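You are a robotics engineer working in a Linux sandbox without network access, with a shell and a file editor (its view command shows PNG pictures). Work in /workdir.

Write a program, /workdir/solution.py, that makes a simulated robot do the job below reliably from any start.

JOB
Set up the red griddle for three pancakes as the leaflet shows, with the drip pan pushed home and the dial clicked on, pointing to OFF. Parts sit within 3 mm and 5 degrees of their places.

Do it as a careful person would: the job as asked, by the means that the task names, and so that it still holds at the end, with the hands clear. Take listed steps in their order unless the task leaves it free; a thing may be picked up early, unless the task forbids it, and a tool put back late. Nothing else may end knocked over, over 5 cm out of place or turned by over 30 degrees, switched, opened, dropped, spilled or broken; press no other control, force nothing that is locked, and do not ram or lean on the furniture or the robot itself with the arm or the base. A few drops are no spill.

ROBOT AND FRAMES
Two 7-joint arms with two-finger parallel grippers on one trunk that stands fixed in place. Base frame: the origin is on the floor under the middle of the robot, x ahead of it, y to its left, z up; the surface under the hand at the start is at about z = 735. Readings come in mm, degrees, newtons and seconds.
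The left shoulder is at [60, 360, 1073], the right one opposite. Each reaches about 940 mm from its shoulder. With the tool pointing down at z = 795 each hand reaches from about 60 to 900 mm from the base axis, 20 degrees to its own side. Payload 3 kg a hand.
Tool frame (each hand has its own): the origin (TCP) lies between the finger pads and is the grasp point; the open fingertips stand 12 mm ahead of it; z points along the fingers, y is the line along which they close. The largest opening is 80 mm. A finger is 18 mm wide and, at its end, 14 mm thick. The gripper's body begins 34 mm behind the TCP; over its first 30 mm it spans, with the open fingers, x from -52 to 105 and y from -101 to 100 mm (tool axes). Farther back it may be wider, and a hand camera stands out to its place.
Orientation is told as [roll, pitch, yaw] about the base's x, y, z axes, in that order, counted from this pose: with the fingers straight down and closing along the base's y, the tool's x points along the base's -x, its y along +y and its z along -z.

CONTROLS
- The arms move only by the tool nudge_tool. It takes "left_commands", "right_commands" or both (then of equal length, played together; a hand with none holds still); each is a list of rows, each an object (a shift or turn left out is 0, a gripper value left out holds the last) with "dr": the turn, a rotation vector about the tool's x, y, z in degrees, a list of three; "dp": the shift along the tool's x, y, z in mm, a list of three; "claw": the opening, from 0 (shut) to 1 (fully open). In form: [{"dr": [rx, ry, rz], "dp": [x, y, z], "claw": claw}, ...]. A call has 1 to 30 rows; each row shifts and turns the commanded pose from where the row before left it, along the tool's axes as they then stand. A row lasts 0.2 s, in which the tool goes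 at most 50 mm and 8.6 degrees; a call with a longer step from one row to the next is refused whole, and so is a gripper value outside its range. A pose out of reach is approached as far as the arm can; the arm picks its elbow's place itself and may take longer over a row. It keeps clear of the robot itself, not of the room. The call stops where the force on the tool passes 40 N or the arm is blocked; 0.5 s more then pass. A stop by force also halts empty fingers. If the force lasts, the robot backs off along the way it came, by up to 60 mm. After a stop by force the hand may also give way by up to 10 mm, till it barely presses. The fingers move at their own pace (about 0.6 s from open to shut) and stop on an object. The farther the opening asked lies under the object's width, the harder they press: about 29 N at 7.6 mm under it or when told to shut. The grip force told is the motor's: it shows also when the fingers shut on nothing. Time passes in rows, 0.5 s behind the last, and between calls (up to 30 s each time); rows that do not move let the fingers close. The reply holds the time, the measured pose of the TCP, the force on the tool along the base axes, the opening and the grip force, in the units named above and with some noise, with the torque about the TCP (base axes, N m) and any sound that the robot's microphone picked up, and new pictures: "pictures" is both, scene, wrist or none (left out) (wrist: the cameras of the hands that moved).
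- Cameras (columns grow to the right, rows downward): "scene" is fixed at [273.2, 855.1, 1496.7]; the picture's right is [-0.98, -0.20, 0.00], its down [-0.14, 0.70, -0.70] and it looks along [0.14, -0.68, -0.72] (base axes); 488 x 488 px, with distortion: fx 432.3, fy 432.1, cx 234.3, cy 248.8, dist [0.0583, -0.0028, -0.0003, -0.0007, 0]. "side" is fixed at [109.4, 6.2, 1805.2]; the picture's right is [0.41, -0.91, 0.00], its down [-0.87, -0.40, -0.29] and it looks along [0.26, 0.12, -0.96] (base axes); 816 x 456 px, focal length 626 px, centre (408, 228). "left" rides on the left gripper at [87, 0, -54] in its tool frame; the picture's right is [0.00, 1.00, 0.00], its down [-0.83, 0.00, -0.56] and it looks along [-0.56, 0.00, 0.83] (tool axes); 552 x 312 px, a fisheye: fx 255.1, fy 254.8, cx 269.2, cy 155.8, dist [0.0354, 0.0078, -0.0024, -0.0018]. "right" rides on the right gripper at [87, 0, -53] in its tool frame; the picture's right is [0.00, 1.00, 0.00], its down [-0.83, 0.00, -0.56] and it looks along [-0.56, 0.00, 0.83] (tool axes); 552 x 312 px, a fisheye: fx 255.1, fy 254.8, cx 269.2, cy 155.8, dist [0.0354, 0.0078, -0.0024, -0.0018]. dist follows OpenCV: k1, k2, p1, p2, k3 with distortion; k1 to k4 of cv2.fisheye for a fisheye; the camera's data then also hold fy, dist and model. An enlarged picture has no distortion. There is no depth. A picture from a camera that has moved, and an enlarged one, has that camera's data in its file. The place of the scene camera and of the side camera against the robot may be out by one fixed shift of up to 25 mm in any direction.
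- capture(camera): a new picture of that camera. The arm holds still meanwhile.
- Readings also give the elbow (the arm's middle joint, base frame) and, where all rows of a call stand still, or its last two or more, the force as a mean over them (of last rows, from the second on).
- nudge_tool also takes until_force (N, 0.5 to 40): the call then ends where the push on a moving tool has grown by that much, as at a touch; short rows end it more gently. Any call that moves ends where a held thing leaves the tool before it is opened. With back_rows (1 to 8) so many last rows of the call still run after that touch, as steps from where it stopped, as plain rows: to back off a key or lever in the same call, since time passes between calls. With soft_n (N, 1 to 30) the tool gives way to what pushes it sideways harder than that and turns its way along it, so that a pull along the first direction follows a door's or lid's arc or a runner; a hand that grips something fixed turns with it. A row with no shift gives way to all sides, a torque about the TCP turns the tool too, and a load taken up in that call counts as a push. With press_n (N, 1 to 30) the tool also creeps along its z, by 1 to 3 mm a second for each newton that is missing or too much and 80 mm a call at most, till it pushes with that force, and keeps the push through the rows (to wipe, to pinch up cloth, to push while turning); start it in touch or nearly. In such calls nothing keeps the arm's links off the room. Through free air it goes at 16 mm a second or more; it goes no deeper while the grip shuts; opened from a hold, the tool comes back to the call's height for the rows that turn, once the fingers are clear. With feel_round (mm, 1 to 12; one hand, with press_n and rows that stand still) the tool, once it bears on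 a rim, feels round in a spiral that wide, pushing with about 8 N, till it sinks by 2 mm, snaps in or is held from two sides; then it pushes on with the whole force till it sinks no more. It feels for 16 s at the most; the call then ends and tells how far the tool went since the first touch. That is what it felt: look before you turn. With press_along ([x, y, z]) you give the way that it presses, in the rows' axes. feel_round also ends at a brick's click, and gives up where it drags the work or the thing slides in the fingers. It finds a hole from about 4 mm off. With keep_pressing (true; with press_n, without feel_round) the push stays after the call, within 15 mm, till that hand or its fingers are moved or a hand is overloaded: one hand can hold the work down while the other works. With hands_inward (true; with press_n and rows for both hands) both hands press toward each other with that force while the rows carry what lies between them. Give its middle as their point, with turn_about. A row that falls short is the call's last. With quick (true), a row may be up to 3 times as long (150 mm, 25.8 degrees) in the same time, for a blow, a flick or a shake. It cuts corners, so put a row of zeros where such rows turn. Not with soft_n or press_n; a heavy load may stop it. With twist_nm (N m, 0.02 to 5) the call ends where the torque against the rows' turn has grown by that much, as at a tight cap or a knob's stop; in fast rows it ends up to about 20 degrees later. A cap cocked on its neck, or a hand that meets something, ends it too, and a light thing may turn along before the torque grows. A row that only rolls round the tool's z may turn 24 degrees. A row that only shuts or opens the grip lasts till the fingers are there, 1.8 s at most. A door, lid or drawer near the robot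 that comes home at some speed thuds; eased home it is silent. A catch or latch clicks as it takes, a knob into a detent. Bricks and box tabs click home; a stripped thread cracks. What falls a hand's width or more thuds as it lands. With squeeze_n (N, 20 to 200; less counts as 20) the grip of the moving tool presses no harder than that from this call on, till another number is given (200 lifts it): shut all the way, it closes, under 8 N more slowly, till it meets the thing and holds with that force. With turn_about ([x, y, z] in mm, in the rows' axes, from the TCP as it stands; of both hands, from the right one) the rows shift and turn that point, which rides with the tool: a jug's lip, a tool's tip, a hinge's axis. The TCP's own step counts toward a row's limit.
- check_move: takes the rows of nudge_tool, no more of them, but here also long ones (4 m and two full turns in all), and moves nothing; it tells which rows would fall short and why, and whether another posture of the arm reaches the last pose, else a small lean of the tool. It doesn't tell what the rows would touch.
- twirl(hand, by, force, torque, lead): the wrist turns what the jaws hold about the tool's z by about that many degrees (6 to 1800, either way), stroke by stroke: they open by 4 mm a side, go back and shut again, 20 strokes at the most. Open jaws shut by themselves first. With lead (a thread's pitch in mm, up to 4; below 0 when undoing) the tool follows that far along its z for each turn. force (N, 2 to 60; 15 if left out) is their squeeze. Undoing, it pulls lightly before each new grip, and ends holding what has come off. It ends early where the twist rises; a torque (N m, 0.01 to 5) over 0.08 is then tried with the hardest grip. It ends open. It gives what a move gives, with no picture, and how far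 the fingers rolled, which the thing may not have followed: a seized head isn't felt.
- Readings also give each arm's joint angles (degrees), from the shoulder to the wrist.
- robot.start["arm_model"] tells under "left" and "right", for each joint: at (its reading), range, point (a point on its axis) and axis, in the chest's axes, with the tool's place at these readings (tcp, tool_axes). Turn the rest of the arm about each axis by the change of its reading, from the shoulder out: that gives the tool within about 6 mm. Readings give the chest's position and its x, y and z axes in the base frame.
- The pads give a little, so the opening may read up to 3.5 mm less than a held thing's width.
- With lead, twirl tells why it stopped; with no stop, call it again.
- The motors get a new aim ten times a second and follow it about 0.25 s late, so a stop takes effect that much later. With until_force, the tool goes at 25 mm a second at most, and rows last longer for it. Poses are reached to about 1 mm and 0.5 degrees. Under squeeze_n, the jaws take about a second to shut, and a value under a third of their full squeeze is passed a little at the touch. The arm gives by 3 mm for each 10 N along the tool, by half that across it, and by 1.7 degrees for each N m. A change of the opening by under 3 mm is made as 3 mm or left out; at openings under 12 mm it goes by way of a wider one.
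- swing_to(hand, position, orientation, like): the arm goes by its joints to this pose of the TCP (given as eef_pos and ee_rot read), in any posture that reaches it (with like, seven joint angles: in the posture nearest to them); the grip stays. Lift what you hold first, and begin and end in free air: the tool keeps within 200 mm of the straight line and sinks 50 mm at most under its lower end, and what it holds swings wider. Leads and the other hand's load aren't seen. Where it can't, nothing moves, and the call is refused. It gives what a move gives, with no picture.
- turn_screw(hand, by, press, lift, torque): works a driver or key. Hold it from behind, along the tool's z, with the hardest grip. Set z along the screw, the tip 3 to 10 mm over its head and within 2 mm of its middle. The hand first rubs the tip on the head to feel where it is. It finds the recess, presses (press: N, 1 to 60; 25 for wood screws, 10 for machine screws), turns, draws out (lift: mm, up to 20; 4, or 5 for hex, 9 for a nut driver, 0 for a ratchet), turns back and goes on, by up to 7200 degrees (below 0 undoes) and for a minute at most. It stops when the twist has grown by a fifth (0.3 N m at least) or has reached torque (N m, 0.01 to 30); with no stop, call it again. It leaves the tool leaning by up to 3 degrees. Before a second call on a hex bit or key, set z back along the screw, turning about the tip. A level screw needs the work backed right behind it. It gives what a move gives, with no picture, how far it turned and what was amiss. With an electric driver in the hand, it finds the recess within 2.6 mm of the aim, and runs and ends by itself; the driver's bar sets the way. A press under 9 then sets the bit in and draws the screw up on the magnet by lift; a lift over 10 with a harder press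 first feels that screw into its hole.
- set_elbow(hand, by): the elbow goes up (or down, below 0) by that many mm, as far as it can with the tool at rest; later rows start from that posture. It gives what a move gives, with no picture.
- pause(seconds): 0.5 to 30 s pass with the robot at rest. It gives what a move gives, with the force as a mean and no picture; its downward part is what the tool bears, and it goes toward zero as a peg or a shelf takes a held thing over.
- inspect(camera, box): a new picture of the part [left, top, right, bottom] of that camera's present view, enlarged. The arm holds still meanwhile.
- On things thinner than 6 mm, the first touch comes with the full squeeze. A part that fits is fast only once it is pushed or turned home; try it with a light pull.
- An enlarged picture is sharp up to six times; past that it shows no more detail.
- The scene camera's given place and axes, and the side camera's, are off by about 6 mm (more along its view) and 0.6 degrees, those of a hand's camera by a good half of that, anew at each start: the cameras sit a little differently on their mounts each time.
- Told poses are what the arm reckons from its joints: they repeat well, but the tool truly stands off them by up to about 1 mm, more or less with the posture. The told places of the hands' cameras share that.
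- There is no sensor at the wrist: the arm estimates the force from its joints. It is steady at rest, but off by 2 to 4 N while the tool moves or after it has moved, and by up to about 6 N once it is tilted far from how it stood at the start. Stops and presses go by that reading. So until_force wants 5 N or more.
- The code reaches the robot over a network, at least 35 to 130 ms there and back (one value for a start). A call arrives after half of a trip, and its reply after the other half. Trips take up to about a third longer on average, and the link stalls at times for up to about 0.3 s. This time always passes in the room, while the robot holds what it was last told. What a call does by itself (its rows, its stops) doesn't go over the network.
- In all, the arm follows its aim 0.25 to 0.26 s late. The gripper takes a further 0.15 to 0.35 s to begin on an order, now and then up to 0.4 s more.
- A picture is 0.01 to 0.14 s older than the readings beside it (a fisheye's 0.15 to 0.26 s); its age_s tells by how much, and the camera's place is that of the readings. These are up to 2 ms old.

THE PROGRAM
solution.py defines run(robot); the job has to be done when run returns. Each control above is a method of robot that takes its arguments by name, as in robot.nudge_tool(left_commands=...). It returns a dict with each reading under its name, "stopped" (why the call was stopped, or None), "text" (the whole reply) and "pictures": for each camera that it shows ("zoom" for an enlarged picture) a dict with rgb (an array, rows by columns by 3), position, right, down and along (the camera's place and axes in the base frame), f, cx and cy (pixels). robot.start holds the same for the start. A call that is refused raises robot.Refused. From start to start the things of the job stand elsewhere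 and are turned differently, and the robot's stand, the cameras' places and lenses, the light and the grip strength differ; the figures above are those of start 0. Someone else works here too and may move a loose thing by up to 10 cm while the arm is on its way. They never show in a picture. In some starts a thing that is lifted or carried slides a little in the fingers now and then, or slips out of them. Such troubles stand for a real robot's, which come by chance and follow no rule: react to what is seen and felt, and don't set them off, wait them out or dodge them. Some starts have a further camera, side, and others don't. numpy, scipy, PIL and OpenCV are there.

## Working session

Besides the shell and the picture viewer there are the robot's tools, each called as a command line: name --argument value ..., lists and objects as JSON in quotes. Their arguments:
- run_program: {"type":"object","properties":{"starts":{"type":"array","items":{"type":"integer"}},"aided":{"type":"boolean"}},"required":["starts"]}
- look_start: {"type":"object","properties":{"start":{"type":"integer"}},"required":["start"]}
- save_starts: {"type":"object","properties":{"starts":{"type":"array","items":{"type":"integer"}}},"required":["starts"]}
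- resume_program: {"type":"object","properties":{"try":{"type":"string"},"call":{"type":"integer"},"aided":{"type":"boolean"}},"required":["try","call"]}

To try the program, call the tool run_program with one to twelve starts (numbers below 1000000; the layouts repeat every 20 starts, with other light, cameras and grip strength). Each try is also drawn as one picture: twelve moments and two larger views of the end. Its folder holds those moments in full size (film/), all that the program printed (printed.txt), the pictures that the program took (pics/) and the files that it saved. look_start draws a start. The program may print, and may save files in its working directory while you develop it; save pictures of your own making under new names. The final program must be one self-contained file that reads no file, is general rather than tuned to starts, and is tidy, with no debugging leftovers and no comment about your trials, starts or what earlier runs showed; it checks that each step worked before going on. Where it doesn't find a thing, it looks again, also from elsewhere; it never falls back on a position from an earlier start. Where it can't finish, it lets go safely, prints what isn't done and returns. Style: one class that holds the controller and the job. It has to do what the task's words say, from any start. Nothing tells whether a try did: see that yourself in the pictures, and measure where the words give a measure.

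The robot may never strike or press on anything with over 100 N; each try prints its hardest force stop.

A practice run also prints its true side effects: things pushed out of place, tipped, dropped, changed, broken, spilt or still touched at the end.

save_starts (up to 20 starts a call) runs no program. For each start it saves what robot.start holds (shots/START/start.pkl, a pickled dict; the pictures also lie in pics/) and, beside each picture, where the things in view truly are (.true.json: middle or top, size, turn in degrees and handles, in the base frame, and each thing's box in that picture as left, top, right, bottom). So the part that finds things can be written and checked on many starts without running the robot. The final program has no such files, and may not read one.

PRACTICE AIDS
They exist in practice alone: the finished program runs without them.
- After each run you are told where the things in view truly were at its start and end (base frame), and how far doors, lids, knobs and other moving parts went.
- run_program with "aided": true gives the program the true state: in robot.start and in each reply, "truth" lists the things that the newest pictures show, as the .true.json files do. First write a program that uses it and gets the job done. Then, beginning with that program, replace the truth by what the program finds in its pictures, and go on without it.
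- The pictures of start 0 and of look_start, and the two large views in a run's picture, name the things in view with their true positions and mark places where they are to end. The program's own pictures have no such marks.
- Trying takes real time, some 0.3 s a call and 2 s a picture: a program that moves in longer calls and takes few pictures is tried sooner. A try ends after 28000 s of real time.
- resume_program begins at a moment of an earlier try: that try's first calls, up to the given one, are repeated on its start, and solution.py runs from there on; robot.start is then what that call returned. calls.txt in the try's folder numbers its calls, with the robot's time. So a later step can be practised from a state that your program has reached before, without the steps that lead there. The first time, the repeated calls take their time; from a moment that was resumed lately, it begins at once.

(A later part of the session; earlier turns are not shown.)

```bash
cd /workdir && cat src/00_head.py src/10_shapes.py
```

```text
"""Sets up the red pancake griddle in the order of its leaflet.

Parts are found by fitting edge models to enlarged hand-camera pictures. Each one is looked at again
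before it is gripped, measured in the fingers next to its place, set down by feel and checked afterwards.
Lengths are mm, angles degrees, poses 4 x 4 matrices in the base frame. A part's own frame has its
origin under its middle, z up, and y toward the back of the griddle once it is in place.
"""
from types import SimpleNamespace

import cv2
import numpy as np
from scipy.optimize import least_squares
from scipy.spatial.transform import Rotation

HANDS = ("left", "right")
SIDE = {"left": 1, "right": -1}
DOWN = np.diag([-1.0, 1.0, -1.0, 1.0])
UP = np.array([0.0, 0.0, 1.0])
OPENING = 80.0
TABLE = 735.0
BOARD = 8.0
CELL, LAYER = 3.0, 6.0
NEVER = 1000.0
SURE = 0.62


def shift(x=0.0, y=0.0, z=0.0):
    pose = np.eye(4)
    pose[:3, 3] = x, y, z
    return pose


def turn(x=0.0, y=0.0, z=0.0):
    pose = np.eye(4)
    pose[:3, :3] = cv2.Rodrigues(np.radians(np.array([x, y, z], float)))[0]
    return pose


def carry(pose, points):
    return np.asarray(points, float) @ pose[:3, :3].T + pose[:3, 3]


def inverse(pose):
    back = np.eye(4)
    back[:3, :3] = pose[:3, :3].T
    back[:3, 3] = -pose[:3, :3].T @ pose[:3, 3]
    return back


def rotvec(pose):
    return Rotation.from_matrix(pose[:3, :3]).as_rotvec(degrees=True)


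def length(vector):
    return np.linalg.norm(vector, axis=-1)


def wrap(angle):
    return (angle + 180.0) % 360.0 - 180.0


def heading(pose):
    """The turn about the vertical that is left when the pose's lean is taken out."""
    return np.degrees(np.arctan2(pose[1, 0] - pose[0, 1], pose[0, 0] + pose[1, 1]))


def lean(pose):
    return np.degrees(np.arccos(np.clip(pose[2, 2], -1, 1)))


def displaced(pose, step, pivot):
    """The pose shifted by step[:3] and turned by step[3:] about a point, all in base axes."""
    return shift(*(pivot + step[:3])) @ turn(*step[3:6]) @ shift(*-pivot) @ pose


def levelled(pose):
    return shift(*pose[:3, 3]) @ turn(z=heading(pose))


def raised(pose, level):
    return shift(z=max(0.0, level - pose[2, 3])) @ pose


# An edge is a list of rows: point, tangent, way to the darker side (zero if unknown), 1 for a thin dark line,
# and the side from which it has to be seen (zero for any).
def line(a, b, darker=(0, 0, 0), thin=0, facing=(0, 0, 0), step=5.0):
    a, b = np.array(a, float), np.array(b, float)
    count = max(3, int(length(b - a) / step))
    points = a + (np.arange(count)[:, None] + 0.5) / count * (b - a)
    return np.c_[points, np.tile([*(b - a) / length(b - a), *darker, thin, *facing], (count, 1))]


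def circle(radius, z, darker=0, facing=0, x=0.0, y=0.0, count=48):
    """darker and facing are -1 for the inside and 1 for the outside."""
    angle = (np.arange(count) + 0.5) * 2 * np.pi / count
    out = np.c_[np.cos(angle), np.sin(angle), np.zeros(count)]
    return np.c_[out * radius + [x, y, z], np.cross(UP, out), out * darker, np.zeros(count), out * facing]


def frame(half_x, half_y, z, darker=0, facing=0, y=0.0, corner=5.0, step=5.0):
    """The four sides of a level rectangle, without its corners."""
    sides = []
    for out in np.array([(0, -1, 0), (0, 1, 0), (-1, 0, 0), (1, 0, 0)]):
        middle = out * (half_x, half_y, 0) + (0, y, z)
        along = np.cross(UP, out) * (half_x - corner, half_y - corner, 0)
        sides.append(line(middle - along, middle + along, out * darker, facing=out * facing, step=step))
    return np.vstack(sides)


def dark_block(half_x, half_y, low, high, y, corner):
    """The outline that a dark block shows against anything lighter."""
    return np.vstack([frame(half_x, half_y, high, -1, -1, y, corner, 3), frame(half_x, half_y, low, -1, 1, y, corner, 3)])


def block(low, high, step=6.0):
    """Points on the faces of a box."""
    axes = [np.linspace(a, b, int((b - a) / step) + 2) for a, b in zip(low, high)]
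    points = np.stack(np.meshgrid(*axes), -1).reshape(-1, 3)
    return points[((points == low) | (points == high)).any(1)]


def lathe(*profile):
    """Points on a round surface through the pairs of radius and height."""
    levels = np.vstack([np.linspace(a, b, int(length(np.subtract(b, a)) / 6) + 2) for a, b in zip(profile, profile[1:])])
    return np.vstack([circle(radius, z, count=int(radius * 1.2) + 1)[:, :3] for radius, z in levels])


def grip(x, y, z, yaw, opening, width, slant=0.0, cost=0.0):
    """A way to hold a part. At yaw 0 the fingers close along y with the camera at -x; slant leans the hand to that side."""
    return SimpleNamespace(pose=shift(x, y, z) @ turn(z=yaw) @ turn(y=-slant) @ DOWN, opening=opening, width=width, cost=cost)


def shape(edges, cloud, pivot, boxes=(), tubes=(), outlines=(), dark=(), mark=None, typical=0.8, yaw_step=0, grips=()):
    """boxes (low, high) and tubes (radius, low, high, closed) hide what is behind them; outlines are the (radius, low,
    high, darker) of round walls, whose edges in a picture depend on the view; dark are points that look nearly black;
    mark are the edges to spot it by; typical is the share of its edges that pictures show; yaw_step is 0 if it is round."""
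    cloud = np.vstack(cloud)
    low, high = cloud.min(0), cloud.max(0)
    return SimpleNamespace(edges=np.vstack(edges), cloud=cloud, pivot=pivot * UP, boxes=np.reshape(boxes, (-1, 2, 3)).astype(float),
                           tubes=tubes, outlines=outlines, dark=np.reshape(dark, (-1, 3)), mark=mark, typical=typical,
                           yaw_step=yaw_step, grips=grips, bounds=np.array([[low, high]]), centre=(low + high) / 2,
                           size=length(high - low))


def thing(kind, pose, place=None):
    """place is the pose in the griddle's frame once the thing belongs to it."""
    return SimpleNamespace(kind=kind, pose=pose, place=place, in_hand=None, grip=None)


def centre(item):
    return carry(item.pose, SHAPES[item.kind].centre)


def gripper(width):
    """The hand as boxes in its tool frame: the body, the box on its back, the camera, the wrist and two fingers."""
    boxes = [[(-26, -101, -100), (26, 101, -34)], [(-52, -21, -82), (-25, 21, -47)], [(25, -8, -90), (75, 8, -58)],
             [(72, -22, -76), (106, 22, -38)], [(-46, -46, -200), (46, 46, -100)]]
    for half, inner, outer, low, high in ((12, 15, 26, -36, -26), (11, 9, 25, -26, -16), (10, 4, 19, -16, -7), (9, 0, 14, -7, 12)):
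        for s in (-1, 1):
            ys = sorted((s * (width / 2 + inner), s * (width / 2 + outer)))
            boxes.append([(-half, ys[0], low), (half, ys[1], high)])
    return np.array(boxes, float)


def gap(pose, boxes, cloud):
    """The least distance between boxes at a pose and points, up to 30 mm."""
    local = carry(inverse(pose), cloud)
    local = local[((local > boxes[:, 0].min(0) - 30) & (local < boxes[:, 1].max(0) + 30)).all(1)]
    outside = np.maximum(boxes[:, :1] - local, local - boxes[:, 1:])
    return (length(np.maximum(outside, 0)) + np.minimum(outside.max(2), 0)).min(initial=30.0)


def lowest(pose, boxes):
    return (boxes * pose[2, :3]).min(1).sum(1) + pose[2, 3]


def crosses(start, end, boxes, tubes=()):
    """Which of the rays from the points start to the point end pass through a box or a tube's wall."""
    way = end - start
    way = np.where(abs(way) < 1e-9, 1e-9, way)
    limits = (boxes[:, :, None] - start) / way
    enter, leave = limits.min(1).max(2), limits.max(1).min(2)
    hit = ((enter < leave) & (leave > 0) & (enter < 1)).any(0)
    a, b, c = (way[:, :2] ** 2).sum(1), (way[:, :2] * start[:, :2]).sum(1), (start[:, :2] ** 2).sum(1)
    for radius, low, high, closed in tubes:
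        root = b * b - a * (c - radius ** 2)
        near, far = ((-b + s * np.sqrt(np.maximum(root, 0))) / a for s in (-1, 1))
        first, last = np.sort([(low - start[:, 2]) / way[:, 2], (high - start[:, 2]) / way[:, 2]], axis=0)
        first = np.maximum(first, 0)
        if closed:
            hit |= (root > 0) & (np.maximum(near, first) < np.minimum(far, last))
        else:
            hit |= (root > 0) & (((near > first) & (near < last)) | ((far > first) & (far < last)))
    return hit


RECESS = shift(0, 31, 46.2)
SEATS = [shift(x, -5, 5) for x in (-86, 0, 86)]
SLOT = shift(-70, -66.5, 10)
SHAFT = shift(99.7, -58, 47.5)
LEVEL = (5, 5, 0.3, 0.02, 0.02, 3)

SHAPES = {
    "griddle": shape(
        [line((-113, 31 + 29 * row, 46.2), (113, 31 + 29 * row, 46.2), thin=1, step=8) for row in (-1, 0, 1)]
        + [line((115 * s, 31 - 2 * s, 46.2), (115 * s, 31 - 27 * s, 46.2), thin=1, step=3) for s in (-1, 1)]
        + [frame(132.2, 47.2, 46.2, 1, y=31, corner=2), frame(135.8, 50.8, 52, -1, y=31), frame(143.1, 57.6, 52, y=31, corner=10),
           line((-133, -88, 46), (133, -88, 46)), line((-155, -66, 46), (-155, 66, 46)), line((155, -66, 46), (155, 66, 46)),
           circle(4.6, 46, x=33.5, y=-56, count=12), circle(9, 47.5, -1, x=99.7, y=-58, count=20)],
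        [block((-155, -88, 0), (155, 88, 46), 9), frame(140, 54, 52, y=31, corner=0)[:, :3], carry(SHAFT, lathe((3, 0), (3, 12)))], 46,
        boxes=[[(-154, -87, 0), (154, 87, 45.5)], [(-142, -26, 45), (142, -20, 51.6)], [(-142, 82, 45), (142, 88, 51.6)],
               [(-142, -20, 45), (-136, 82, 51.6)], [(136, -20, 45), (142, 82, 51.6)]], typical=0.9),
    "leaflet": shape(
        [line((-200, 0, 4), (200, 0, 4), step=12)] + [line((210 * s, 3, 9), (210 * s, 90, 159), step=12) for s in (-1, 1)],
        [line((-210, 0.58 * z, z + 4), (210, 0.58 * z, z + 4), step=12)[:, :3] for z in range(0, 265, 10)], 4),
    "plate": shape(
        [frame(135, 50, 5, 0, -1, step=7), frame(135, 50, 0, 0, 1, step=7),
         line((-125, 48.7, 29.7), (125, 48.7, 29.7), (0, -1, 0), facing=(0, -1, 0), step=8),
         line((-125, 45, 5), (125, 45, 5), (0, 1, 0), facing=(0, -1, 0), step=8)]
        + [circle(radius, z, darker, facing, seat[0, 3], seat[1, 3], 28) for seat in SEATS
           for radius, z, darker, facing in ((34.6, 9, 1, 1), (34.6, 5, -1, 1), (33, 9, -1, -1), (31.8, 5, 1, -1))],
        [block((-135, -50, 0), (135, 50, 5), 9), block((-131, 45, 5), (131, 49, 30))], 5,
        boxes=[[(-134.5, -49.5, 0.3), (134.5, 49.5, 4.7)], [(-130, 45.5, 4), (130, 48.3, 29.3)]],
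        dark=[(x, y, 5) for x in range(-120, 121, 40) for y in (-40, 0, 36)], yaw_step=4,
        grips=[grip(x, 47, 23, yaw, 20, 4.5, cost=abs(x) / 30) for x in (0, -30, 30) for yaw in (0, 180)]),
    "ring": shape(
        [circle(29.9, 40, -1), circle(30.9, 40, 0, -1), circle(29.9, 0, 0, -1), circle(30.9, 0, 0, 1)],
        [lathe((31, 0), (31, 40))], 30, tubes=[(30.4, 0.3, 39.6, False)], outlines=[(30.9, 2, 38, 0)], typical=0.66,
        grips=[grip(0, 0, 38, 0, 77, 61.5)] + [grip(0, 30.4 * s, 40, 0, 18, 2.5, cost=0.6) for s in (-1, 1)]),
    "collar": shape(
        [circle(28, 52, -1), circle(28.5, 52, 0, -1), circle(28, 0, 0, -1), circle(28.5, 0, 0, 1)],
        [lathe((28.5, 0), (28.5, 52))], 40, tubes=[(28.25, 0.2, 51.7, False)], outlines=[(28.5, 2, 50, 0)], typical=0.84,
        grips=[grip(0, 28.2 * s, 54, 0, 18, 2.2) for s in (-1, 1)]),
    "cover": shape(
        [circle(37.4, 0), circle(37.5, 3.5, 0, -1), circle(11, 88.4, -1, -1, count=40), circle(11, 78, -1, 1, count=40)],
        [lathe((39, 0), (39, 52), (34, 62), (22, 69), (11, 71), (11, 90), (0, 90))], 84,
        tubes=[(10.5, 78.5, 88, True)], outlines=[(39, 4, 48, 0), (11, 79, 87, -1)], dark=circle(4, 90, count=4)[:, :3],
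        mark=np.vstack([circle(11, 88.4, count=40), circle(11, 82, count=24)]), typical=0.68, grips=[grip(0, 0, 85, 0, 46, 21.5)]),
    "pan": shape(
        [line((29.4 * s, -18, 16), (29.4 * s, 41, 16), step=4) for s in (-1, 1)]
        + [line((-25, 45.4, 16), (25, 45.4, 16), step=4), dark_block(34.9, 1.6, 0.5, 22, -23.6, 1), dark_block(12.8, 9.8, 3, 19, -35.8, 2)],
        [block((-30, -22, 0), (30, 46, 16)), block((-35, -25, 0), (35, -22, 22)), block((-13, -46, 3), (13, -26, 19))], 16,
        boxes=[[(-34.5, -24.8, 0.9), (34.5, -22.4, 21.6)], [(-12.4, -45.2, 3.4), (12.4, -24, 18.6)], [(-29, -22, 0.5), (29, 45, 15)]],
        dark=[(x, y, 19) for x in (-7, 7) for y in (-40, -32)], typical=0.72, yaw_step=10,
        grips=[grip(0, -37.5, 16.5, 90, 44, 26, slant, slant / 30) for slant in (0, 10)]),
    "dial": shape(
        [circle(15.9, 0, 0, 1, count=32), circle(15.9, 2.6, count=32), circle(13.2, 2.6, -1, 1, count=32),
         circle(13.1, 16.7, count=32), circle(11.9, 18, 0, 1, count=32),
         line((-0.8, 0, 18.2), (0.8, 0, 18.2), (0, 1, 0)), line((-0.8, 12.4, 18.2), (0.8, 12.4, 18.2), (0, -1, 0))]
        + [line((1.3 * s, 0.5, 18.2), (1.3 * s, 12, 18.2), (-s, 0, 0), step=0.8) for s in (-1, 1)],
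        [lathe((16, 0), (13, 18), (0, 18))], 14, tubes=[(12.8, 0, 16.3, True), (15.6, 0.2, 2.3, True)], outlines=[(13.15, 4, 16, 0)],
        dark=[(0, y, 18.2) for y in (3, 6, 9)], typical=0.66, yaw_step=20,
        grips=[grip(0, 0, 18, yaw, 46, 28, slant, slant / 40) for yaw in range(0, 360, 15) for slant in (0, 10, 18)]),
}
KIT = {"plate": 1, "ring": 3, "collar": 3, "cover": 3, "pan": 1, "dial": 1}


# The leaflet's steps, each row of seats from its far end so that nothing is carried over what is already in place.
STEPS = ([("plate", RECESS)] + [("ring", RECESS @ seat) for seat in SEATS[::-1]]
         + [(kind, RECESS @ seat) for kind in ("collar", "cover") for seat in SEATS] + [("pan", SLOT), ("dial", SHAFT)])

# How a part goes in: the part that it has to fit into, the way there as offsets from its place (it is measured at the
# first, and goes by feel from the last), the force that ends the way, and how far past its place the hand aims.
WAYS = {kind: SimpleNamespace(base=base, route=np.array(route, float), force=force, past=past) for kind, base, route, force, past in (
    ("plate", None, [(0, 0, 16)], 7, 1.5),
    ("ring", "plate", [(0, 0, 14)], 6, 1.5),
    ("collar", "ring", [(0, 0, 48)], 6, -0.5),
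    ("cover", None, [(0, 0, 60)], 6, 1.0),
    ("pan", None, [(0, -45, 70), (0, -80, 70), (0, -80, 0)], 33, 7.0),
    ("dial", None, [(0, 0, 22)], 30, 11.0))}

# The fingertips of the free hand while it holds the griddle down, clear of the covers, the controls and the other hand.
BRACES = {"left": shift(-149, 40, 46) @ turn(y=-45) @ turn(z=135) @ DOWN,
          "right": shift(70, -74, 46) @ turn(z=-30) @ turn(y=38) @ turn(z=255) @ DOWN}
```

```bash
cd /workdir && cat src/20_arm.py src/30_camera.py
```

```text
class GriddleJob:
    def __init__(self, robot):
        self.robot = robot
        self.reading = dict(robot.start)
        self.stopped = None
        self.rng = np.random.default_rng(0)
        self.heard = ""
        self.griddle = None
        self.things = []
        self.bracing = None
        self.held = {hand: None for hand in HANDS}
        self.mount = {hand: inverse(self.tool(hand)) @ self.told_camera(robot.start["pictures"][hand]) for hand in HANDS}
        self.mount_error = {hand: np.eye(4) for hand in HANDS}
        self.shoulder = {hand: np.add(robot.start["chest position"], robot.start["arm_model"][hand]["point"][0])
                         for hand in HANDS}

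    # ------------------------------------------------------------------ arms

    def call(self, control, **arguments):
        reply = getattr(self.robot, control)(**arguments)
        self.reading.update(reply)
        self.heard += " ".join(row for row in reply["text"].splitlines() if row.startswith("heard"))
        return reply

    def tool(self, hand):
        pose = shift(*self.reading[hand + "_eef_pos"])
        pose[:3, :3] = Rotation.from_euler("xyz", self.reading[hand + "_ee_rot"], degrees=True).as_matrix()
        return pose @ DOWN

    def width(self, hand):
        return self.reading[hand + "_grip_width"]

    def force(self, hand):
        return np.array(self.reading[hand + "_contact_force"], float)

    def bearing(self, hand, pose):
        offset = pose[:3, 3] - self.shoulder[hand]
        return np.degrees(np.arctan2(offset[1], offset[0]))

    def wrist_yaw(self, hand, pose):
        """The tool's yaw, counted through the range of the last joint rather than across its gap."""
        middle = self.bearing(hand, pose) - 45 * SIDE[hand]
        return middle + wrap(heading(pose @ DOWN) - middle)

    def strain(self, hand, pose):
        """0 for a pose that the arm takes with its elbow up and room to spare, 1 or more at its limits."""
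        flange = pose[:3, 3] - 207 * pose[:3, 2] - self.shoulder[hand]
        across = flange - (flange @ pose[:3, 2]) * pose[:3, 2]
        span = length(flange - 88 * across / length(across))
        twist = abs(self.wrist_yaw(hand, pose) - self.bearing(hand, pose) + 45 * SIDE[hand])
        return max(0.0, (span - 640) / 70, (330 - span) / 100, (twist - 125) / 35)

    def path(self, hand, start, goal, step):
        """Poses along a straight line, with lean and yaw changing evenly."""
        yaws = [self.wrist_yaw(hand, pose) for pose in (start, goal)]
        leans = [rotvec(pose @ DOWN @ turn(z=-yaw)) for pose, yaw in zip((start, goal), yaws)]
        way = goal[:3, 3] - start[:3, 3]
        count = int(max(length(way) / step, (abs(yaws[1] - yaws[0]) + length(leans[1] - leans[0])) / 8)) + 1
        return [shift(*(start[:3, 3] + t * way)) @ turn(*(leans[0] + t * (leans[1] - leans[0])))
                @ turn(z=yaws[0] + t * (yaws[1] - yaws[0])) @ DOWN for t in np.arange(1, count + 1) / count]

    def rows(self, hand, goals, step, start=None):
        poses = [self.tool(hand) if start is None else start]
        for goal in goals:
            poses += self.path(hand, poses[-1], goal, step)
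        steps = [inverse(a) @ b for a, b in zip(poses, poses[1:])]
        return [{"dp": s[:3, 3].tolist(), "dr": rotvec(s).tolist()} for s in steps]

    def nudge(self, hand, rows, **options):
        for first in range(0, len(rows), 30):
            self.stopped = self.call("nudge_tool", **{hand + "_commands": rows[first:first + 30]}, **options)["stopped"]
            if self.stopped:
                break

    def miss(self, hand, goal):
        error = inverse(self.tool(hand)) @ goal
        return length(error[:3, 3]), length(rotvec(error))

    def reached(self, hand, goal):
        distance, angle = self.miss(hand, goal)
        return not self.stopped and distance < 8 and angle < 3

    def move(self, hand, *goals, step=45.0, rest=0, **options):
        """Goes through the goals on straight lines, and rests for so many rows."""
        self.nudge(hand, self.rows(hand, goals, step) + [{} for _ in range(rest)], **options)

    def set_opening(self, hand, opening):
        self.nudge(hand, [{"claw": opening / OPENING}, {}, {}])

    def park(self, hand):
        """Takes the empty hand up and out of the other's way, and puts its elbow back up."""
        home = shift(400, 620 * SIDE[hand], TABLE + 380) @ DOWN
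        if self.miss(hand, home)[0] > 20:
            self.move(hand, raised(self.tool(hand), TABLE + 280), home)
        if abs(self.reading[hand + "_joint angles"][2]) > 90:
            self.call("swing_to", hand=hand, position=home[:3, 3].tolist(), orientation=[0, 0, 0],
                      like=self.robot.start[hand + "_joint angles"])
    # ------------------------------------------------------------------ pictures

    @staticmethod
    def told_camera(picture):
        pose = shift(*picture["position"])
        pose[:3, :3] = Rotation.from_matrix(np.c_[picture["right"], picture["down"], picture["along"]]).as_matrix()
        return pose

    def camera(self, view):
        return view.told @ self.mount_error[view.hand]

    def project(self, view, points):
        """Pixels of base-frame points, and the mm that one pixel spans at each."""
        local = carry(inverse(self.camera(view)), points)
        scale = np.maximum(local[..., 2], 1.0) / view.f
        return local[..., :2] / scale[..., None] + view.centre, scale

    def picture(self, hand, target=None, size=None):
        """An enlarged picture, about size mm wide, of a point; without one, of all that fits."""
        lens = self.robot.start["pictures"][hand]
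        rows, columns = lens["rgb"].shape[:2]
        half, centre = rows // 2 - 1, np.array([lens["cx"], lens["cy"]])
        if target is not None:
            local = carry(inverse(self.tool(hand) @ self.mount[hand]), target)
            off_axis = np.arctan2(length(local[:2]), local[2])
            centre = centre + lens["f"] * off_axis * local[:2] / max(length(local[:2]), 1e-6)
            half = int(np.clip(lens["f"] * np.arctan(size / 2 / length(local)), columns / 12, half))
        u, v = np.clip(centre, half, [columns - 1 - half, rows - 1 - half]).astype(int).tolist()
        zoom = self.call("inspect", camera=hand, box=[u - half, v - half, u + half, v + half])["pictures"]["zoom"]
        return SimpleNamespace(hand=hand, tool=self.tool(hand), width=self.width(hand), told=self.told_camera(zoom),
                               f=zoom["f"], centre=np.array([zoom["cx"], zoom["cy"]]), rgb=zoom["rgb"], cache={})

    def viewpoint(self, hand, target, distance, yaw, slant):
        """The tool pose from which the camera sees the target along its axis, slant off the vertical."""
        mount = self.mount[hand]
        pitch = np.degrees(np.arccos(mount[2, 2])) - slant
        pose = turn(z=yaw) @ turn(y=pitch) @ DOWN
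        return shift(*(target - carry(pose @ mount, (0, 0, distance)))) @ pose

    @staticmethod
    def slopes(view, blur):
        """The colour gradients of a picture at one blur, and the size of those that are only grain."""
        if blur not in view.cache:
            image = cv2.GaussianBlur(np.sqrt(view.rgb.astype(np.float32) / 255), (0, 0), blur)
            dx, dy = (cv2.Sobel(image, cv2.CV_32F, k, 1 - k, scale=blur / 8) for k in (1, 0))
            grain = np.percentile(np.sqrt((dx[::4, ::4] ** 2 + dy[::4, ::4] ** 2).sum(2)), 30)
            view.cache[blur] = dx, dy, 2 * float(grain) + 0.002
        return view.cache[blur]

    def directions(self, view, spread):
        """Per pixel, the doubled angle of the edges within spread pixels, as a vector whose length is their certainty."""
        if ("directions", spread) not in view.cache:
            dx, dy, grain = self.slopes(view, 1.0)
            xx, yy, xy = (dx * dx).sum(2), (dy * dy).sum(2), (dx * dy).sum(2)
            field = np.dstack([xx - yy, 2 * xy, xx + yy]) / np.sqrt(xx + yy + grain ** 2)[..., None]
            field = cv2.GaussianBlur(field, (0, 0), spread)
            view.cache["directions", spread] = field[..., :2] / (field[..., 2:] + grain)
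        return view.cache["directions", spread]

    @staticmethod
    def sample(image, pixels):
        flat = pixels.reshape(-1, 2).astype(np.float32)
        padded = np.resize(flat, (len(flat) // 1024 + 1, 1024, 2))
        values = cv2.remap(image, padded, None, cv2.INTER_LINEAR, borderMode=cv2.BORDER_REPLICATE)
        return values.reshape(-1, *image.shape[2:])[:len(flat)].reshape(*pixels.shape[:-1], *image.shape[2:])

    def in_sight(self, view, points, others=()):
        """Which points are in the picture and hidden neither by the fingers nor by other things."""
        pixels, _ = self.project(view, points)
        seen = ((pixels > 4) & (pixels < len(view.rgb) - 5)).all(1)
        eye = self.camera(view)[:3, 3]
        solids = [(view.tool, gripper(view.width)[5:] + [[-1], [1]], ())]
        for pose, boxes, tubes in solids + [(item.pose, SHAPES[item.kind].boxes, SHAPES[item.kind].tubes) for item in others]:
            back = inverse(pose)
            seen[seen] = ~crosses(carry(back, points[seen]), carry(back, eye), boxes, tubes)
        return seen

    @staticmethod
    def outline(kind, eye):
        """The rows of a shape's edges that an eye in its frame can see."""
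        model = SHAPES[kind]
        rows = [model.edges]
        for radius, low, high, darker in model.outlines:
            if length(eye[:2]) > 1.3 * radius:
                for s in (-1, 1):
                    angle = np.arctan2(eye[1], eye[0]) + s * np.arccos(radius / length(eye[:2]))
                    out = np.array([np.cos(angle), np.sin(angle), 0])
                    rows.append(line(radius * out + low * UP, radius * out + high * UP, darker * out, step=(high - low) / 9))
        rows = np.vstack(rows)
        rows = rows[((eye - rows[:, :3]) * rows[:, 10:]).sum(1) >= 0]
        return rows[~crosses(rows[:, :3], eye, model.boxes, model.tubes)]

    def edges(self, view, kind, pose, others=()):
        rows = self.outline(kind, carry(inverse(pose), self.camera(view)[:3, 3]))
        return rows[self.in_sight(view, carry(pose, rows[:, :3]), others)]

    def normals(self, view, points, tangents):
        pixels, scale = self.project(view, points)
        along = self.project(view, points + 0.1 * tangents)[0] - pixels
        along /= length(along)[..., None] + 1e-12
        return pixels, np.stack([-along[..., 1], along[..., 0]], -1), scale

    # ------------------------------------------------------------------ fitting

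    def match(self, view, rows, pose, reach):
        """For each row of edges, the nearby edge in the picture: its pixel, the normal and its strength (0 to 1)."""
        points = carry(pose, rows[:, :3])
        pixels, normal, scale = self.normals(view, points, rows[:, 3:6] @ pose[:3, :3].T)
        darker = self.project(view, points + 0.1 * rows[:, 6:9] @ pose[:3, :3].T)[0] - pixels
        sign = np.where(length(rows[:, 6:9]) > 0, -np.sign((darker * normal).sum(1)), 0)[:, None]
        span = max(2.0, reach / np.median(scale))
        blur = 1.0 if span < 12 else 2.0
        dx, dy, grain = self.slopes(view, blur)
        offsets = np.linspace(-span, span, int(np.clip(4 * span / blur, 12, 80)) // 2 * 2 + 1)
        across = pixels[:, None] + offsets[:, None] * normal[:, None]
        tangent = np.c_[normal[:, 1], -normal[:, 0]]
        spots = across + np.array([-2.0, 0, 2.0])[:, None, None, None] * blur * tangent[:, None]
        gx, gy = self.sample(dx, spots).mean(0), self.sample(dy, spots).mean(0)
        over = gx * normal[:, None, :1] + gy * normal[:, None, 1:]
        aslant = gx * tangent[:, None, :1] + gy * tangent[:, None, 1:]
        response = np.maximum(length(over) - 1.5 * length(aslant), 0) * (sign * over.sum(2) >= 0)
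        valley = np.gradient(over.mean(2), offsets, axis=1) * 3 * blur
        response = np.where(rows[:, 9:10] > 0, np.maximum(valley, 0), response)
        left, mid, right = response[:, :-2], response[:, 1:-1], response[:, 2:]
        merit = np.sqrt(mid) * ((mid > left) & (mid >= right)) * np.exp(-0.7 * (offsets[1:-1] / span) ** 2)
        index = np.arange(len(rows)), merit.argmax(1)
        fraction = 0.5 * (left - right)[index] / np.minimum((left - 2 * mid + right)[index], -1e-9)
        found = offsets[1:-1][index[1]] + np.clip(fraction, -1, 1) * (offsets[1] - offsets[0])
        strength = (merit[index] > 0) * mid[index] ** 2 / (mid[index] ** 2 + grain ** 2)
        return pixels + found[:, None] * normal, normal, strength

    def fit(self, kind, pose, views, reach=3.0, doubt=(5, 5, 5, 5, 5, 5), others=(), calibrate=False):
        """Moves a shape onto its edges in the views. doubt says how far the first pose may be off along and about
        the base axes. With calibrate, the camera's mount is fitted too. Returns the pose and the share of edges found."""
        hand = views[0].hand
        stiffness = 1 / np.square([*doubt, 3, 3, 3, 0.4, 0.4, 0.4])
        total = np.zeros(12)
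        free = 12 if calibrate else 6
        share = 0.0
        for reach in np.geomspace(reach, 0.7, 5):
            matches = [(view, rows, *self.match(view, rows, pose, reach))
                       for view, rows in ((view, self.edges(view, kind, pose, others)) for view in views) if len(rows) > 5]
            if not matches:
                return pose, 0.0
            for _ in range(4):
                pivot = carry(pose, SHAPES[kind].pivot)
                jacobians, errors, weights, hits = [], [], [], []
                for view, rows, goal, normal, strength in matches:
                    camera = self.camera(view)
                    points = carry(pose, rows[:, :3])
                    local = carry(inverse(camera), points)
                    pixels, scale = self.project(view, points)
                    error = ((pixels - goal) * normal).sum(1) * scale
                    pull = np.c_[normal, -(normal * local[:, :2]).sum(1) / local[:, 2]]
                    in_base = pull @ camera[:3, :3].T
                    jacobians.append(np.c_[in_base, np.radians(np.cross(points - pivot, in_base)),
                                           -pull, -np.radians(np.cross(local, pull))])
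                    noise = np.hypot(scale, 0.25)
                    errors.append(error)
                    weights.append(strength / noise ** 2 / (1 + (error / np.maximum(0.3 * reach, 0.6 * noise)) ** 2) ** 2 / 4)
                    hits.append(strength * (abs(error) < 0.4 + noise))
                jacobian, error, weight = np.vstack(jacobians)[:, :free], np.concatenate(errors), np.concatenate(weights)
                step = -np.linalg.solve(jacobian.T * weight @ jacobian + np.diag(stiffness[:free]),
                                        jacobian.T @ (weight * error) + (stiffness * total)[:free])
                total[:free] += step
                pose = displaced(pose, step, pivot)
                if calibrate:
                    self.mount_error[hand] = self.mount_error[hand] @ shift(*step[6:9]) @ turn(*step[9:])
                share = float(np.concatenate(hits).mean())
        return pose, share

    def agreement(self, view, rows, poses, blur):
        """For each pose and row, how well the picture's edges within about blur mm run along the row (-1 to 1)."""
        turns = poses[:, :3, :3].transpose(0, 2, 1)
        pixels, normal, scale = self.normals(view, rows[:, :3] @ turns + poses[:, None, :3, 3], rows[:, 3:6] @ turns)
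        spread = float(2.0 ** np.clip(np.round(np.log2(blur / np.median(scale))), 0, 4))
        field = self.sample(self.directions(view, spread), pixels)
        return field[..., 0] * (normal[..., 0] ** 2 - normal[..., 1] ** 2) + field[..., 1] * 2 * normal[..., 0] * normal[..., 1]

    def search(self, kind, pose, views, doubt, others=(), rounds=6, count=160):
        """Tries poses at random round the given one, ever closer to the best. Returns that and its agreement."""
        doubt = np.array(doubt, float)
        pivot = carry(pose, SHAPES[kind].pivot)
        seen = [(view, rows[::len(rows) // 70 + 1]) for view, rows in
                ((view, self.edges(view, kind, pose, others)) for view in views) if len(rows) > 10]
        if not seen:
            return pose, 0.0
        mean, cover = np.zeros(6), np.diag(doubt ** 2)
        for blur in np.geomspace(max(doubt[0] / 2, 1.0), 0.8, rounds):
            steps = self.rng.multivariate_normal(mean, cover, count, method="cholesky")
            steps[0] = mean
            poses = np.tile(pose, (count, 1, 1))
            turns = Rotation.from_rotvec(steps[:, 3:], degrees=True).as_matrix()
            poses[:, :3, :3] = turns @ pose[:3, :3]
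            poses[:, :3, 3] = turns @ (pose[:3, 3] - pivot) + pivot + steps[:, :3]
            scores = np.hstack([self.agreement(view, rows, poses, blur) for view, rows in seen]).mean(1)
            best = np.argsort(0.004 * ((steps / doubt) ** 2).sum(1) - scores)[:count // 10]
            mean, cover = steps[best].mean(0), 1.2 * np.cov(steps[best].T) + 0.15 * cover
        return poses[best[0]], float(scores[best[0]])


    def brightness(self, views, points):
        """How bright the points are, as a share of the light parts of their pictures; 0 if none is in sight."""
        shares = []
        for view in views:
            pixels = self.project(view, points[self.in_sight(view, points)])[0]
            if len(pixels):
                shares += list(self.sample(view.rgb, pixels).max(1) / np.percentile(view.rgb[::8, ::8].max(2), 85))
        return np.median(shares) if shares else 0.0

    def recognise(self, kind, pose, views, doubt, others=(), count=160):
        """Searches and fits a shape near a pose. Its merit is about 1 where the thing is there, and under SURE if not."""
        model = SHAPES[kind]
        doubt = (*doubt[:5], doubt[5] if model.yaw_step or kind == "griddle" else 0.01)
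        pose, share = self.fit(kind, self.search(kind, pose, views, doubt, others, count=count)[0], views, 2.0, doubt, others)
        sunk = TABLE - carry(pose, model.cloud)[:, 2].min()
        pale = self.brightness(views, carry(pose, model.dark)) if len(model.dark) else 0.0
        return pose, share / model.typical - 0.05 * max(0.0, sunk - 3) - max(0.0, pale - 0.75)
```

```bash
cd /workdir && cat src/40_find.py src/45_survey.py
```

```text
    # ------------------------------------------------------------------ finding things

    def plan_view(self, view, low, high, z, step):
        """The picture laid on a level plane: the plane's points, their colours and which of them the view sees."""
        points = np.stack(np.meshgrid(np.arange(low[0], high[0], step), np.arange(low[1], high[1], step), [z]), -1)[:, :, 0]
        seen = self.in_sight(view, points.reshape(-1, 3)).reshape(points.shape[:2])
        return points, self.sample(view.rgb, self.project(view, points)[0]).astype(float), seen

    def spot_griddle(self, view):
        """A first pose of the griddle, from the shape of its red top; None if that isn't in the picture."""
        points, colour, seen = self.plan_view(view, (200, -400), (950, 750), TABLE + 46, 3.0)
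        red = seen & (colour[..., 0] > 1.7 * colour[..., 1]) & (colour[..., 0] > 50) & (colour[..., 2] > 0.72 * colour[..., 1])
        count, labels, stats, _ = cv2.connectedComponentsWithStats(cv2.morphologyEx(red.astype(np.uint8), cv2.MORPH_CLOSE, np.ones((3, 3))))
        if count < 2 or stats[1:, cv2.CC_STAT_AREA].max() < 600:
            return None
        middle = points[labels == 1 + stats[1:, cv2.CC_STAT_AREA].argmax()].mean(0)
        poses = np.array([shift(middle[0], middle[1], TABLE) @ turn(z=yaw) @ shift(x, y)
                          for yaw in range(-138, -41, 4) for x in range(-60, 61, 6) for y in range(0, 85, 6)])
        scores = self.agreement(view, SHAPES["griddle"].edges[::4], poses, 3.0).mean(1)
        tries = [self.fit("griddle", self.search("griddle", poses[i], [view], (4, 4, 2, 0.1, 0.1, 2))[0], [view], doubt=LEVEL)
                 for i in np.argsort(-scores)[:4]]
        pose, share = max(tries, key=lambda found: found[1])
        return pose if share > 0.4 else None

    def spot_leaflet(self, views):
        """Notes the leaflet that stands behind the griddle, so that the hands keep clear of it."""
        poses = np.array([self.griddle.pose @ shift(x, y) @ turn(z=yaw)
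                          for x in range(-250, 251, 10) for y in range(100, 280, 6) for yaw in range(-21, 22, 3)])
        rows = SHAPES["leaflet"].edges[::2]
        points = rows[:, :3] @ poses[:, :3, :3].transpose(0, 2, 1) + poses[:, None, :3, 3]
        scores = np.zeros(len(poses))
        for view in views:
            inside = (abs(self.project(view, points)[0] - len(view.rgb) / 2) < len(view.rgb) / 2 - 4).all(-1)
            if inside.any():
                scores += (self.agreement(view, rows, poses, 4.0) * inside).sum(1)
        pose, share = self.fit("leaflet", poses[scores.argmax()], views, 6.0, LEVEL)
        if share > 0.35:
            self.things.append(thing("leaflet", pose))

    def solve_mount(self, hand, views, guess):
        """Finds how the hand's camera really sits, from views of the griddle from several sides. Returns the
        griddle's pose, or None if the views don't agree on it."""
        corners = carry(RECESS, [(x, y, 0) for x in (-130, 130) for y in (-100, 50)])
        loose, sightings = (7, 7, 6, 0.6, 0.6, 1.5), []
        self.mount_error[hand] = np.eye(4)
        for view in views:
            pose, share = max((self.fit("griddle", self.search("griddle", guess, [view], loose, count=300)[0], [view], doubt=loose)
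                               for _ in range(3)), key=lambda found: found[1])
            if share > 0.6:
                sightings.append((view, carry(inverse(view.told) @ pose, corners)))
        if len(sightings) < 3:
            return None

        def unpack(x):
            return shift(*x[:3]) @ turn(*x[3:6]), shift(*x[6:8], TABLE - guess[2, 3]) @ guess @ turn(z=x[8])

        def errors(x):
            mount_error, pose = unpack(x)
            gaps = [carry(view.told @ mount_error, local) - carry(pose, corners) for view, local in sightings]
            return np.r_[np.ravel(gaps) / 0.6, x[:3] / 3, x[3:6] / 0.4]

        self.mount_error[hand], pose = unpack(least_squares(errors, np.zeros(9), loss="soft_l1").x)
        pose, share = self.fit("griddle", pose, [view for view, _ in sightings], 2.0, LEVEL, calibrate=True)
        return pose if share > 0.6 else None

    def edge_map(self, views, low, high):
        """The level edges that the views show, as doubled directions in the complex plane, by height, x and y."""
        z, x, y = np.meshgrid(TABLE + np.arange(0, 156, LAYER), *(np.arange(low[k], high[k], CELL) for k in (0, 1)), indexing="ij")
        grid = np.stack([x, y, z], -1)
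        total, count = np.zeros(x.shape, np.complex64), np.zeros(x.shape, np.float32)
        for view in views:
            seen = self.in_sight(view, grid[5].reshape(-1, 3)).reshape(x.shape[1:])
            if seen.sum() < 100:
                continue
            rows, columns = (slice(index.min(), index.max() + 2) for index in np.nonzero(seen))
            pixels, scale = self.project(view, grid[:, rows, columns])
            field = self.sample(self.directions(view, float(np.clip(np.round(2 / np.median(scale)), 2, 8))), pixels)
            spots = pixels @ (1, 1j)
            forward = np.gradient(spots, axis=1) + 1j * np.gradient(spots, axis=2)
            inside = seen[rows, columns] & ((pixels > 3) & (pixels < len(view.rgb) - 4)).all(-1)
            total[:, rows, columns] -= inside * (forward / abs(forward)) ** 2 * (field @ (1, -1j))
            count[:, rows, columns] += inside
        return total / (count + 0.5)

    def proposals(self, kind, edge_map, low, floors, count):
        """The poses at which a shape that stands at one of the heights floors best matches an edge map."""
        model = SHAPES[kind]
        rests = [shift(z=floor + z) @ turn(z=yaw) for floor in floors
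                 for z in ((6,) if model.yaw_step else (1, 7)) for yaw in range(0, 360, model.yaw_step or 360)]
        field = np.pad(edge_map, ((0, 0), (50, 50), (50, 50)))
        real, imaginary = field.real.copy(), field.imag.copy()
        scores = np.zeros((len(rests), *edge_map.shape[1:]), np.float32)
        for score, rest in zip(scores, rests):
            rows = self.outline(kind, 350 * UP) if model.mark is None else model.mark
            rows = rows[np.linspace(0, len(rows) - 1, 64).astype(int)]
            cells = np.round(carry(rest, rows[:, :3]) / (CELL, CELL, LAYER)).astype(int) + (50, 50, 0)
            for (x, y, z), along in zip(cells, (rows[:, 3:6] @ rest[:2, :3].T @ (1, 1j)) ** 2):
                window = np.clip(z, 0, len(field) - 1), slice(x, x + score.shape[0]), slice(y, y + score.shape[1])
                score += real[window] * np.float32(along.real) + imaginary[window] * np.float32(along.imag)
        poses = []
        for _ in range(count):
            best, x, y = np.unravel_index(scores.argmax(), scores.shape)
            poses.append(shift(low[0] + x * CELL, low[1] + y * CELL, TABLE) @ rests[best])
            alike = [np.trace(rest[:3, :3].T @ rests[best][:3, :3]) > 2 for rest in rests]
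            scores[alike, max(0, x - 7):x + 8, max(0, y - 7):y + 8] = -1
        return poses

    def best_views(self, views, kind, pose, count=4):
        """The views that show most of a thing, from nearest above it."""
        points = carry(pose, SHAPES[kind].cloud[::9])
        shown = [self.in_sight(view, points).mean() for view in views]
        merit = [share / length(self.camera(view)[:3, 3] - pose[:3, 3]) for share, view in zip(shown, views)]
        return [views[i] for i in np.argsort(merit)[::-1][:count] if shown[i] > 0.4]

    def detect(self, views, low, high, floors=(0,)):
        """Adds the missing parts that the views show between two corners of the table."""
        edge_map, sightings = self.edge_map(views, low, high), []
        for kind in KIT:
            for pose in self.proposals(kind, edge_map, low, floors, 2 * self.missing(kind) + 4) if self.missing(kind) else ():
                tilt = 2 if kind == "plate" else 6
                pose, merit = self.recognise(kind, pose, self.best_views(views, kind, pose), (3, 3, 3, tilt, tilt, 3))
                sightings.append((merit, thing(kind, pose)))
        for merit, part in sorted(sightings, key=lambda sighting: -sighting[0]):
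            if merit > SURE and self.missing(part.kind) and not any(self.overlap(part, other) for other in self.things):
                self.things.append(part)

    def missing(self, kind):
        return KIT[kind] - sum(item.kind == kind for item in self.things)

    @staticmethod
    def overlap(part, other):
        """Whether one of two sightings lies in the other, so that they can't both be right."""
        if other.place is not None and other.kind != part.kind:
            return False
        return any(gap(a.pose, SHAPES[a.kind].bounds, centre(b)[None]) < 3 for a, b in ((part, other), (other, part)) if a.kind in KIT)

    # ------------------------------------------------------------------ looking round

    def glance(self, hand, pose, target=None, size=None):
        self.travel(hand, pose, OPENING)
        return self.picture(hand, target, size)

    def views_round(self, hand, target, distance, size, count):
        """Pictures of a point from easy poses that differ as much as they can."""
        clouds = self.clouds()
        poses = [self.viewpoint(hand, target, distance, yaw, slant) for yaw in range(-105, 106, 15) for slant in (10, 25, 40)]
        ease = np.array([-200 * self.strain(hand, pose) + 20 * self.clearance(hand, pose, clouds) for pose in poses])
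        chosen = [poses[np.argmax(ease - [abs(heading(pose @ DOWN)) / 10 for pose in poses])]]
        while len(chosen) < count:
            apart = [min(length(rotvec(inverse(pose) @ other)) for other in chosen) for pose in poses]
            chosen.append(poses[np.argmax(ease + np.minimum(apart, 70))])
        chosen.sort(key=lambda pose: self.wrist_yaw(hand, pose))
        return [self.glance(hand, pose, target, size) for pose in chosen]

    def sweep(self, hand, across, rows, yaw=0.0):
        """Pictures from above of a grid on the hand's side of the griddle."""
        spots = [(-SIDE[hand] * x, y) for index, x in enumerate(across) for y in rows[::(-1) ** index]]
        return [self.glance(hand, self.viewpoint(hand, carry(self.griddle.pose, (x, y, 46)), 350, yaw, 14 if y > 0 else 4))
                for x, y in spots]

    def find_griddle(self):
        for hand, x, y in (("left", 540, 150), ("left", 480, 400), ("right", 540, -100), ("left", 620, 250), ("right", 500, -350)):
            self.use(hand)
            pose = self.spot_griddle(self.glance(hand, self.viewpoint(hand, np.array([x, y, TABLE + 46]), 420, 0, 10)))
            if pose is not None:
                return pose
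        raise RuntimeError("the griddle was not found")

    def survey(self):
        """Finds the griddle, tunes both hand cameras on it, and finds what lies round it."""
        self.griddle = thing("griddle", self.find_griddle(), np.eye(4))
        self.things.append(self.griddle)
        views = []
        for hand in HANDS:
            self.use(hand)
            for distance in (320, 360, 300):
                pose = self.solve_mount(hand, self.views_round(hand, carry(self.griddle.pose, 46 * UP), distance, 350, 4), self.griddle.pose)
                if pose is not None:
                    break
                self.griddle.pose = self.find_griddle()
                self.use(hand)
            else:
                raise RuntimeError(f"the {hand} camera could not be tuned")
            self.griddle.pose = pose
            views += self.sweep(hand, (140, 300, 460), (50, -110))
        self.spot_leaflet(views)
        self.detect(views, self.griddle.pose[:2, 3] - (320, 570), self.griddle.pose[:2, 3] + (220, 570))

    def search_table(self, kind):
        """Looks over the table again, each time from other places, until a part of this kind turns up."""
        wanted = self.missing(kind)
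        for hand in HANDS[::1 if kind in ("plate", "ring") else -1]:
            self.use(hand)
            offset, yaw = self.rng.uniform(-40, 40), self.rng.uniform(-30, 30)
            views = self.sweep(hand, np.arange(60, 600, 160) + offset, (90, -40, -170), yaw)
            self.detect(views, self.griddle.pose[:2, 3] - (340, 680), self.griddle.pose[:2, 3] + (260, 680), (0, 45))
            if self.missing(kind) < wanted:
                return

    def look_for(self, hand, part):
        """Forgets where a part was thought to be, and looks round that spot for it."""
        spot = np.append(centre(part)[:2], TABLE + 40)
        self.things = self.besides(part)
        on_griddle = gap(self.griddle.pose, SHAPES["griddle"].bounds, spot[None]) < 30
        reach = 130 + SHAPES[part.kind].size / 3
        views = self.views_round(hand, spot, 1.7 * reach, 2.4 * reach, 3)
        self.detect(views, spot[:2] - reach, spot[:2] + reach, (0, 45) if on_griddle else (0,))

    def look_at(self, hand, part, margin=0.0):
        return self.picture(hand, centre(part), 1.2 * SHAPES[part.kind].size + margin)

    def confirm(self, part, view, doubt):
        """Corrects the pose of a part that rests near where it was thought to be; tells whether it is there."""
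        others = self.besides(part)
        for scale in (1, 2.5):
            pose, merit = self.recognise(part.kind, part.pose, [view], np.multiply(doubt, scale), others, int(160 * scale))
            if lean(pose) < 5:
                flat, flat_merit = self.recognise(part.kind, levelled(pose), [view], (1.5, 1.5, 1, 0.2, 0.2, 1), others)
                pose, merit = (flat, flat_merit) if flat_merit > merit - 0.1 else (pose, merit)
            if merit > (0.8 if scale == 1 else SURE):
                part.pose = pose
                return True
        return False

    def measure_held(self, hand, view):
        """Finds how the held part now sits in the fingers; tells whether it was seen there."""
        part = self.held[hand]
        for scale in (1, 3, 6):
            pose, merit = self.recognise(part.kind, view.tool @ part.in_hand, [view], scale * np.array([1.2, 1.2, 1.2, 2, 2, 2]),
                                         self.besides(part), 100 + 60 * scale)
            if merit > (0.8 if scale == 1 else SURE):
                part.pose, part.in_hand = pose, inverse(view.tool) @ pose
                return True
        return False

    def measure_griddle(self, view):
        """Corrects the pose of the griddle, with all that is on it; tells whether it was seen."""
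        for scale in (1, 3):
            doubt = (2 * scale, 2 * scale, 0.8, 0.1, 0.1, 0.5 * scale)
            pose, merit = self.recognise("griddle", self.griddle.pose, [view], doubt, self.besides(self.griddle), 160 * scale)
            if merit > (0.8 if scale == 1 else SURE):
                self.set_griddle(pose)
                return True
        return False

    def play(self, kind, place, views):
        """How far the part of a kind that lies under a place has shifted in its seat, as a pose in the griddle's frame."""
        base = min((item for item in self.things if item.kind == kind and item.place is not None),
                   key=lambda item: length((item.place - place)[:3, 3]))
        pose, merit = self.recognise(kind, base.pose, views, (0.8, 0.8, 0.2, 0.1, 0.1, 0.1), self.besides(base))
        way = (inverse(self.griddle.pose) @ pose @ inverse(base.place) @ place - place)[:2, 3]
        return shift(*np.clip(way, -2.5, 2.5) * (merit > 0.5))

    def set_griddle(self, pose):
        pose = levelled(pose)
        pose[2, 3] = np.clip(pose[2, 3], TABLE - 2, TABLE + 2)
        for item in self.things:
            if item.place is not None:
                item.pose = pose @ item.place
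```

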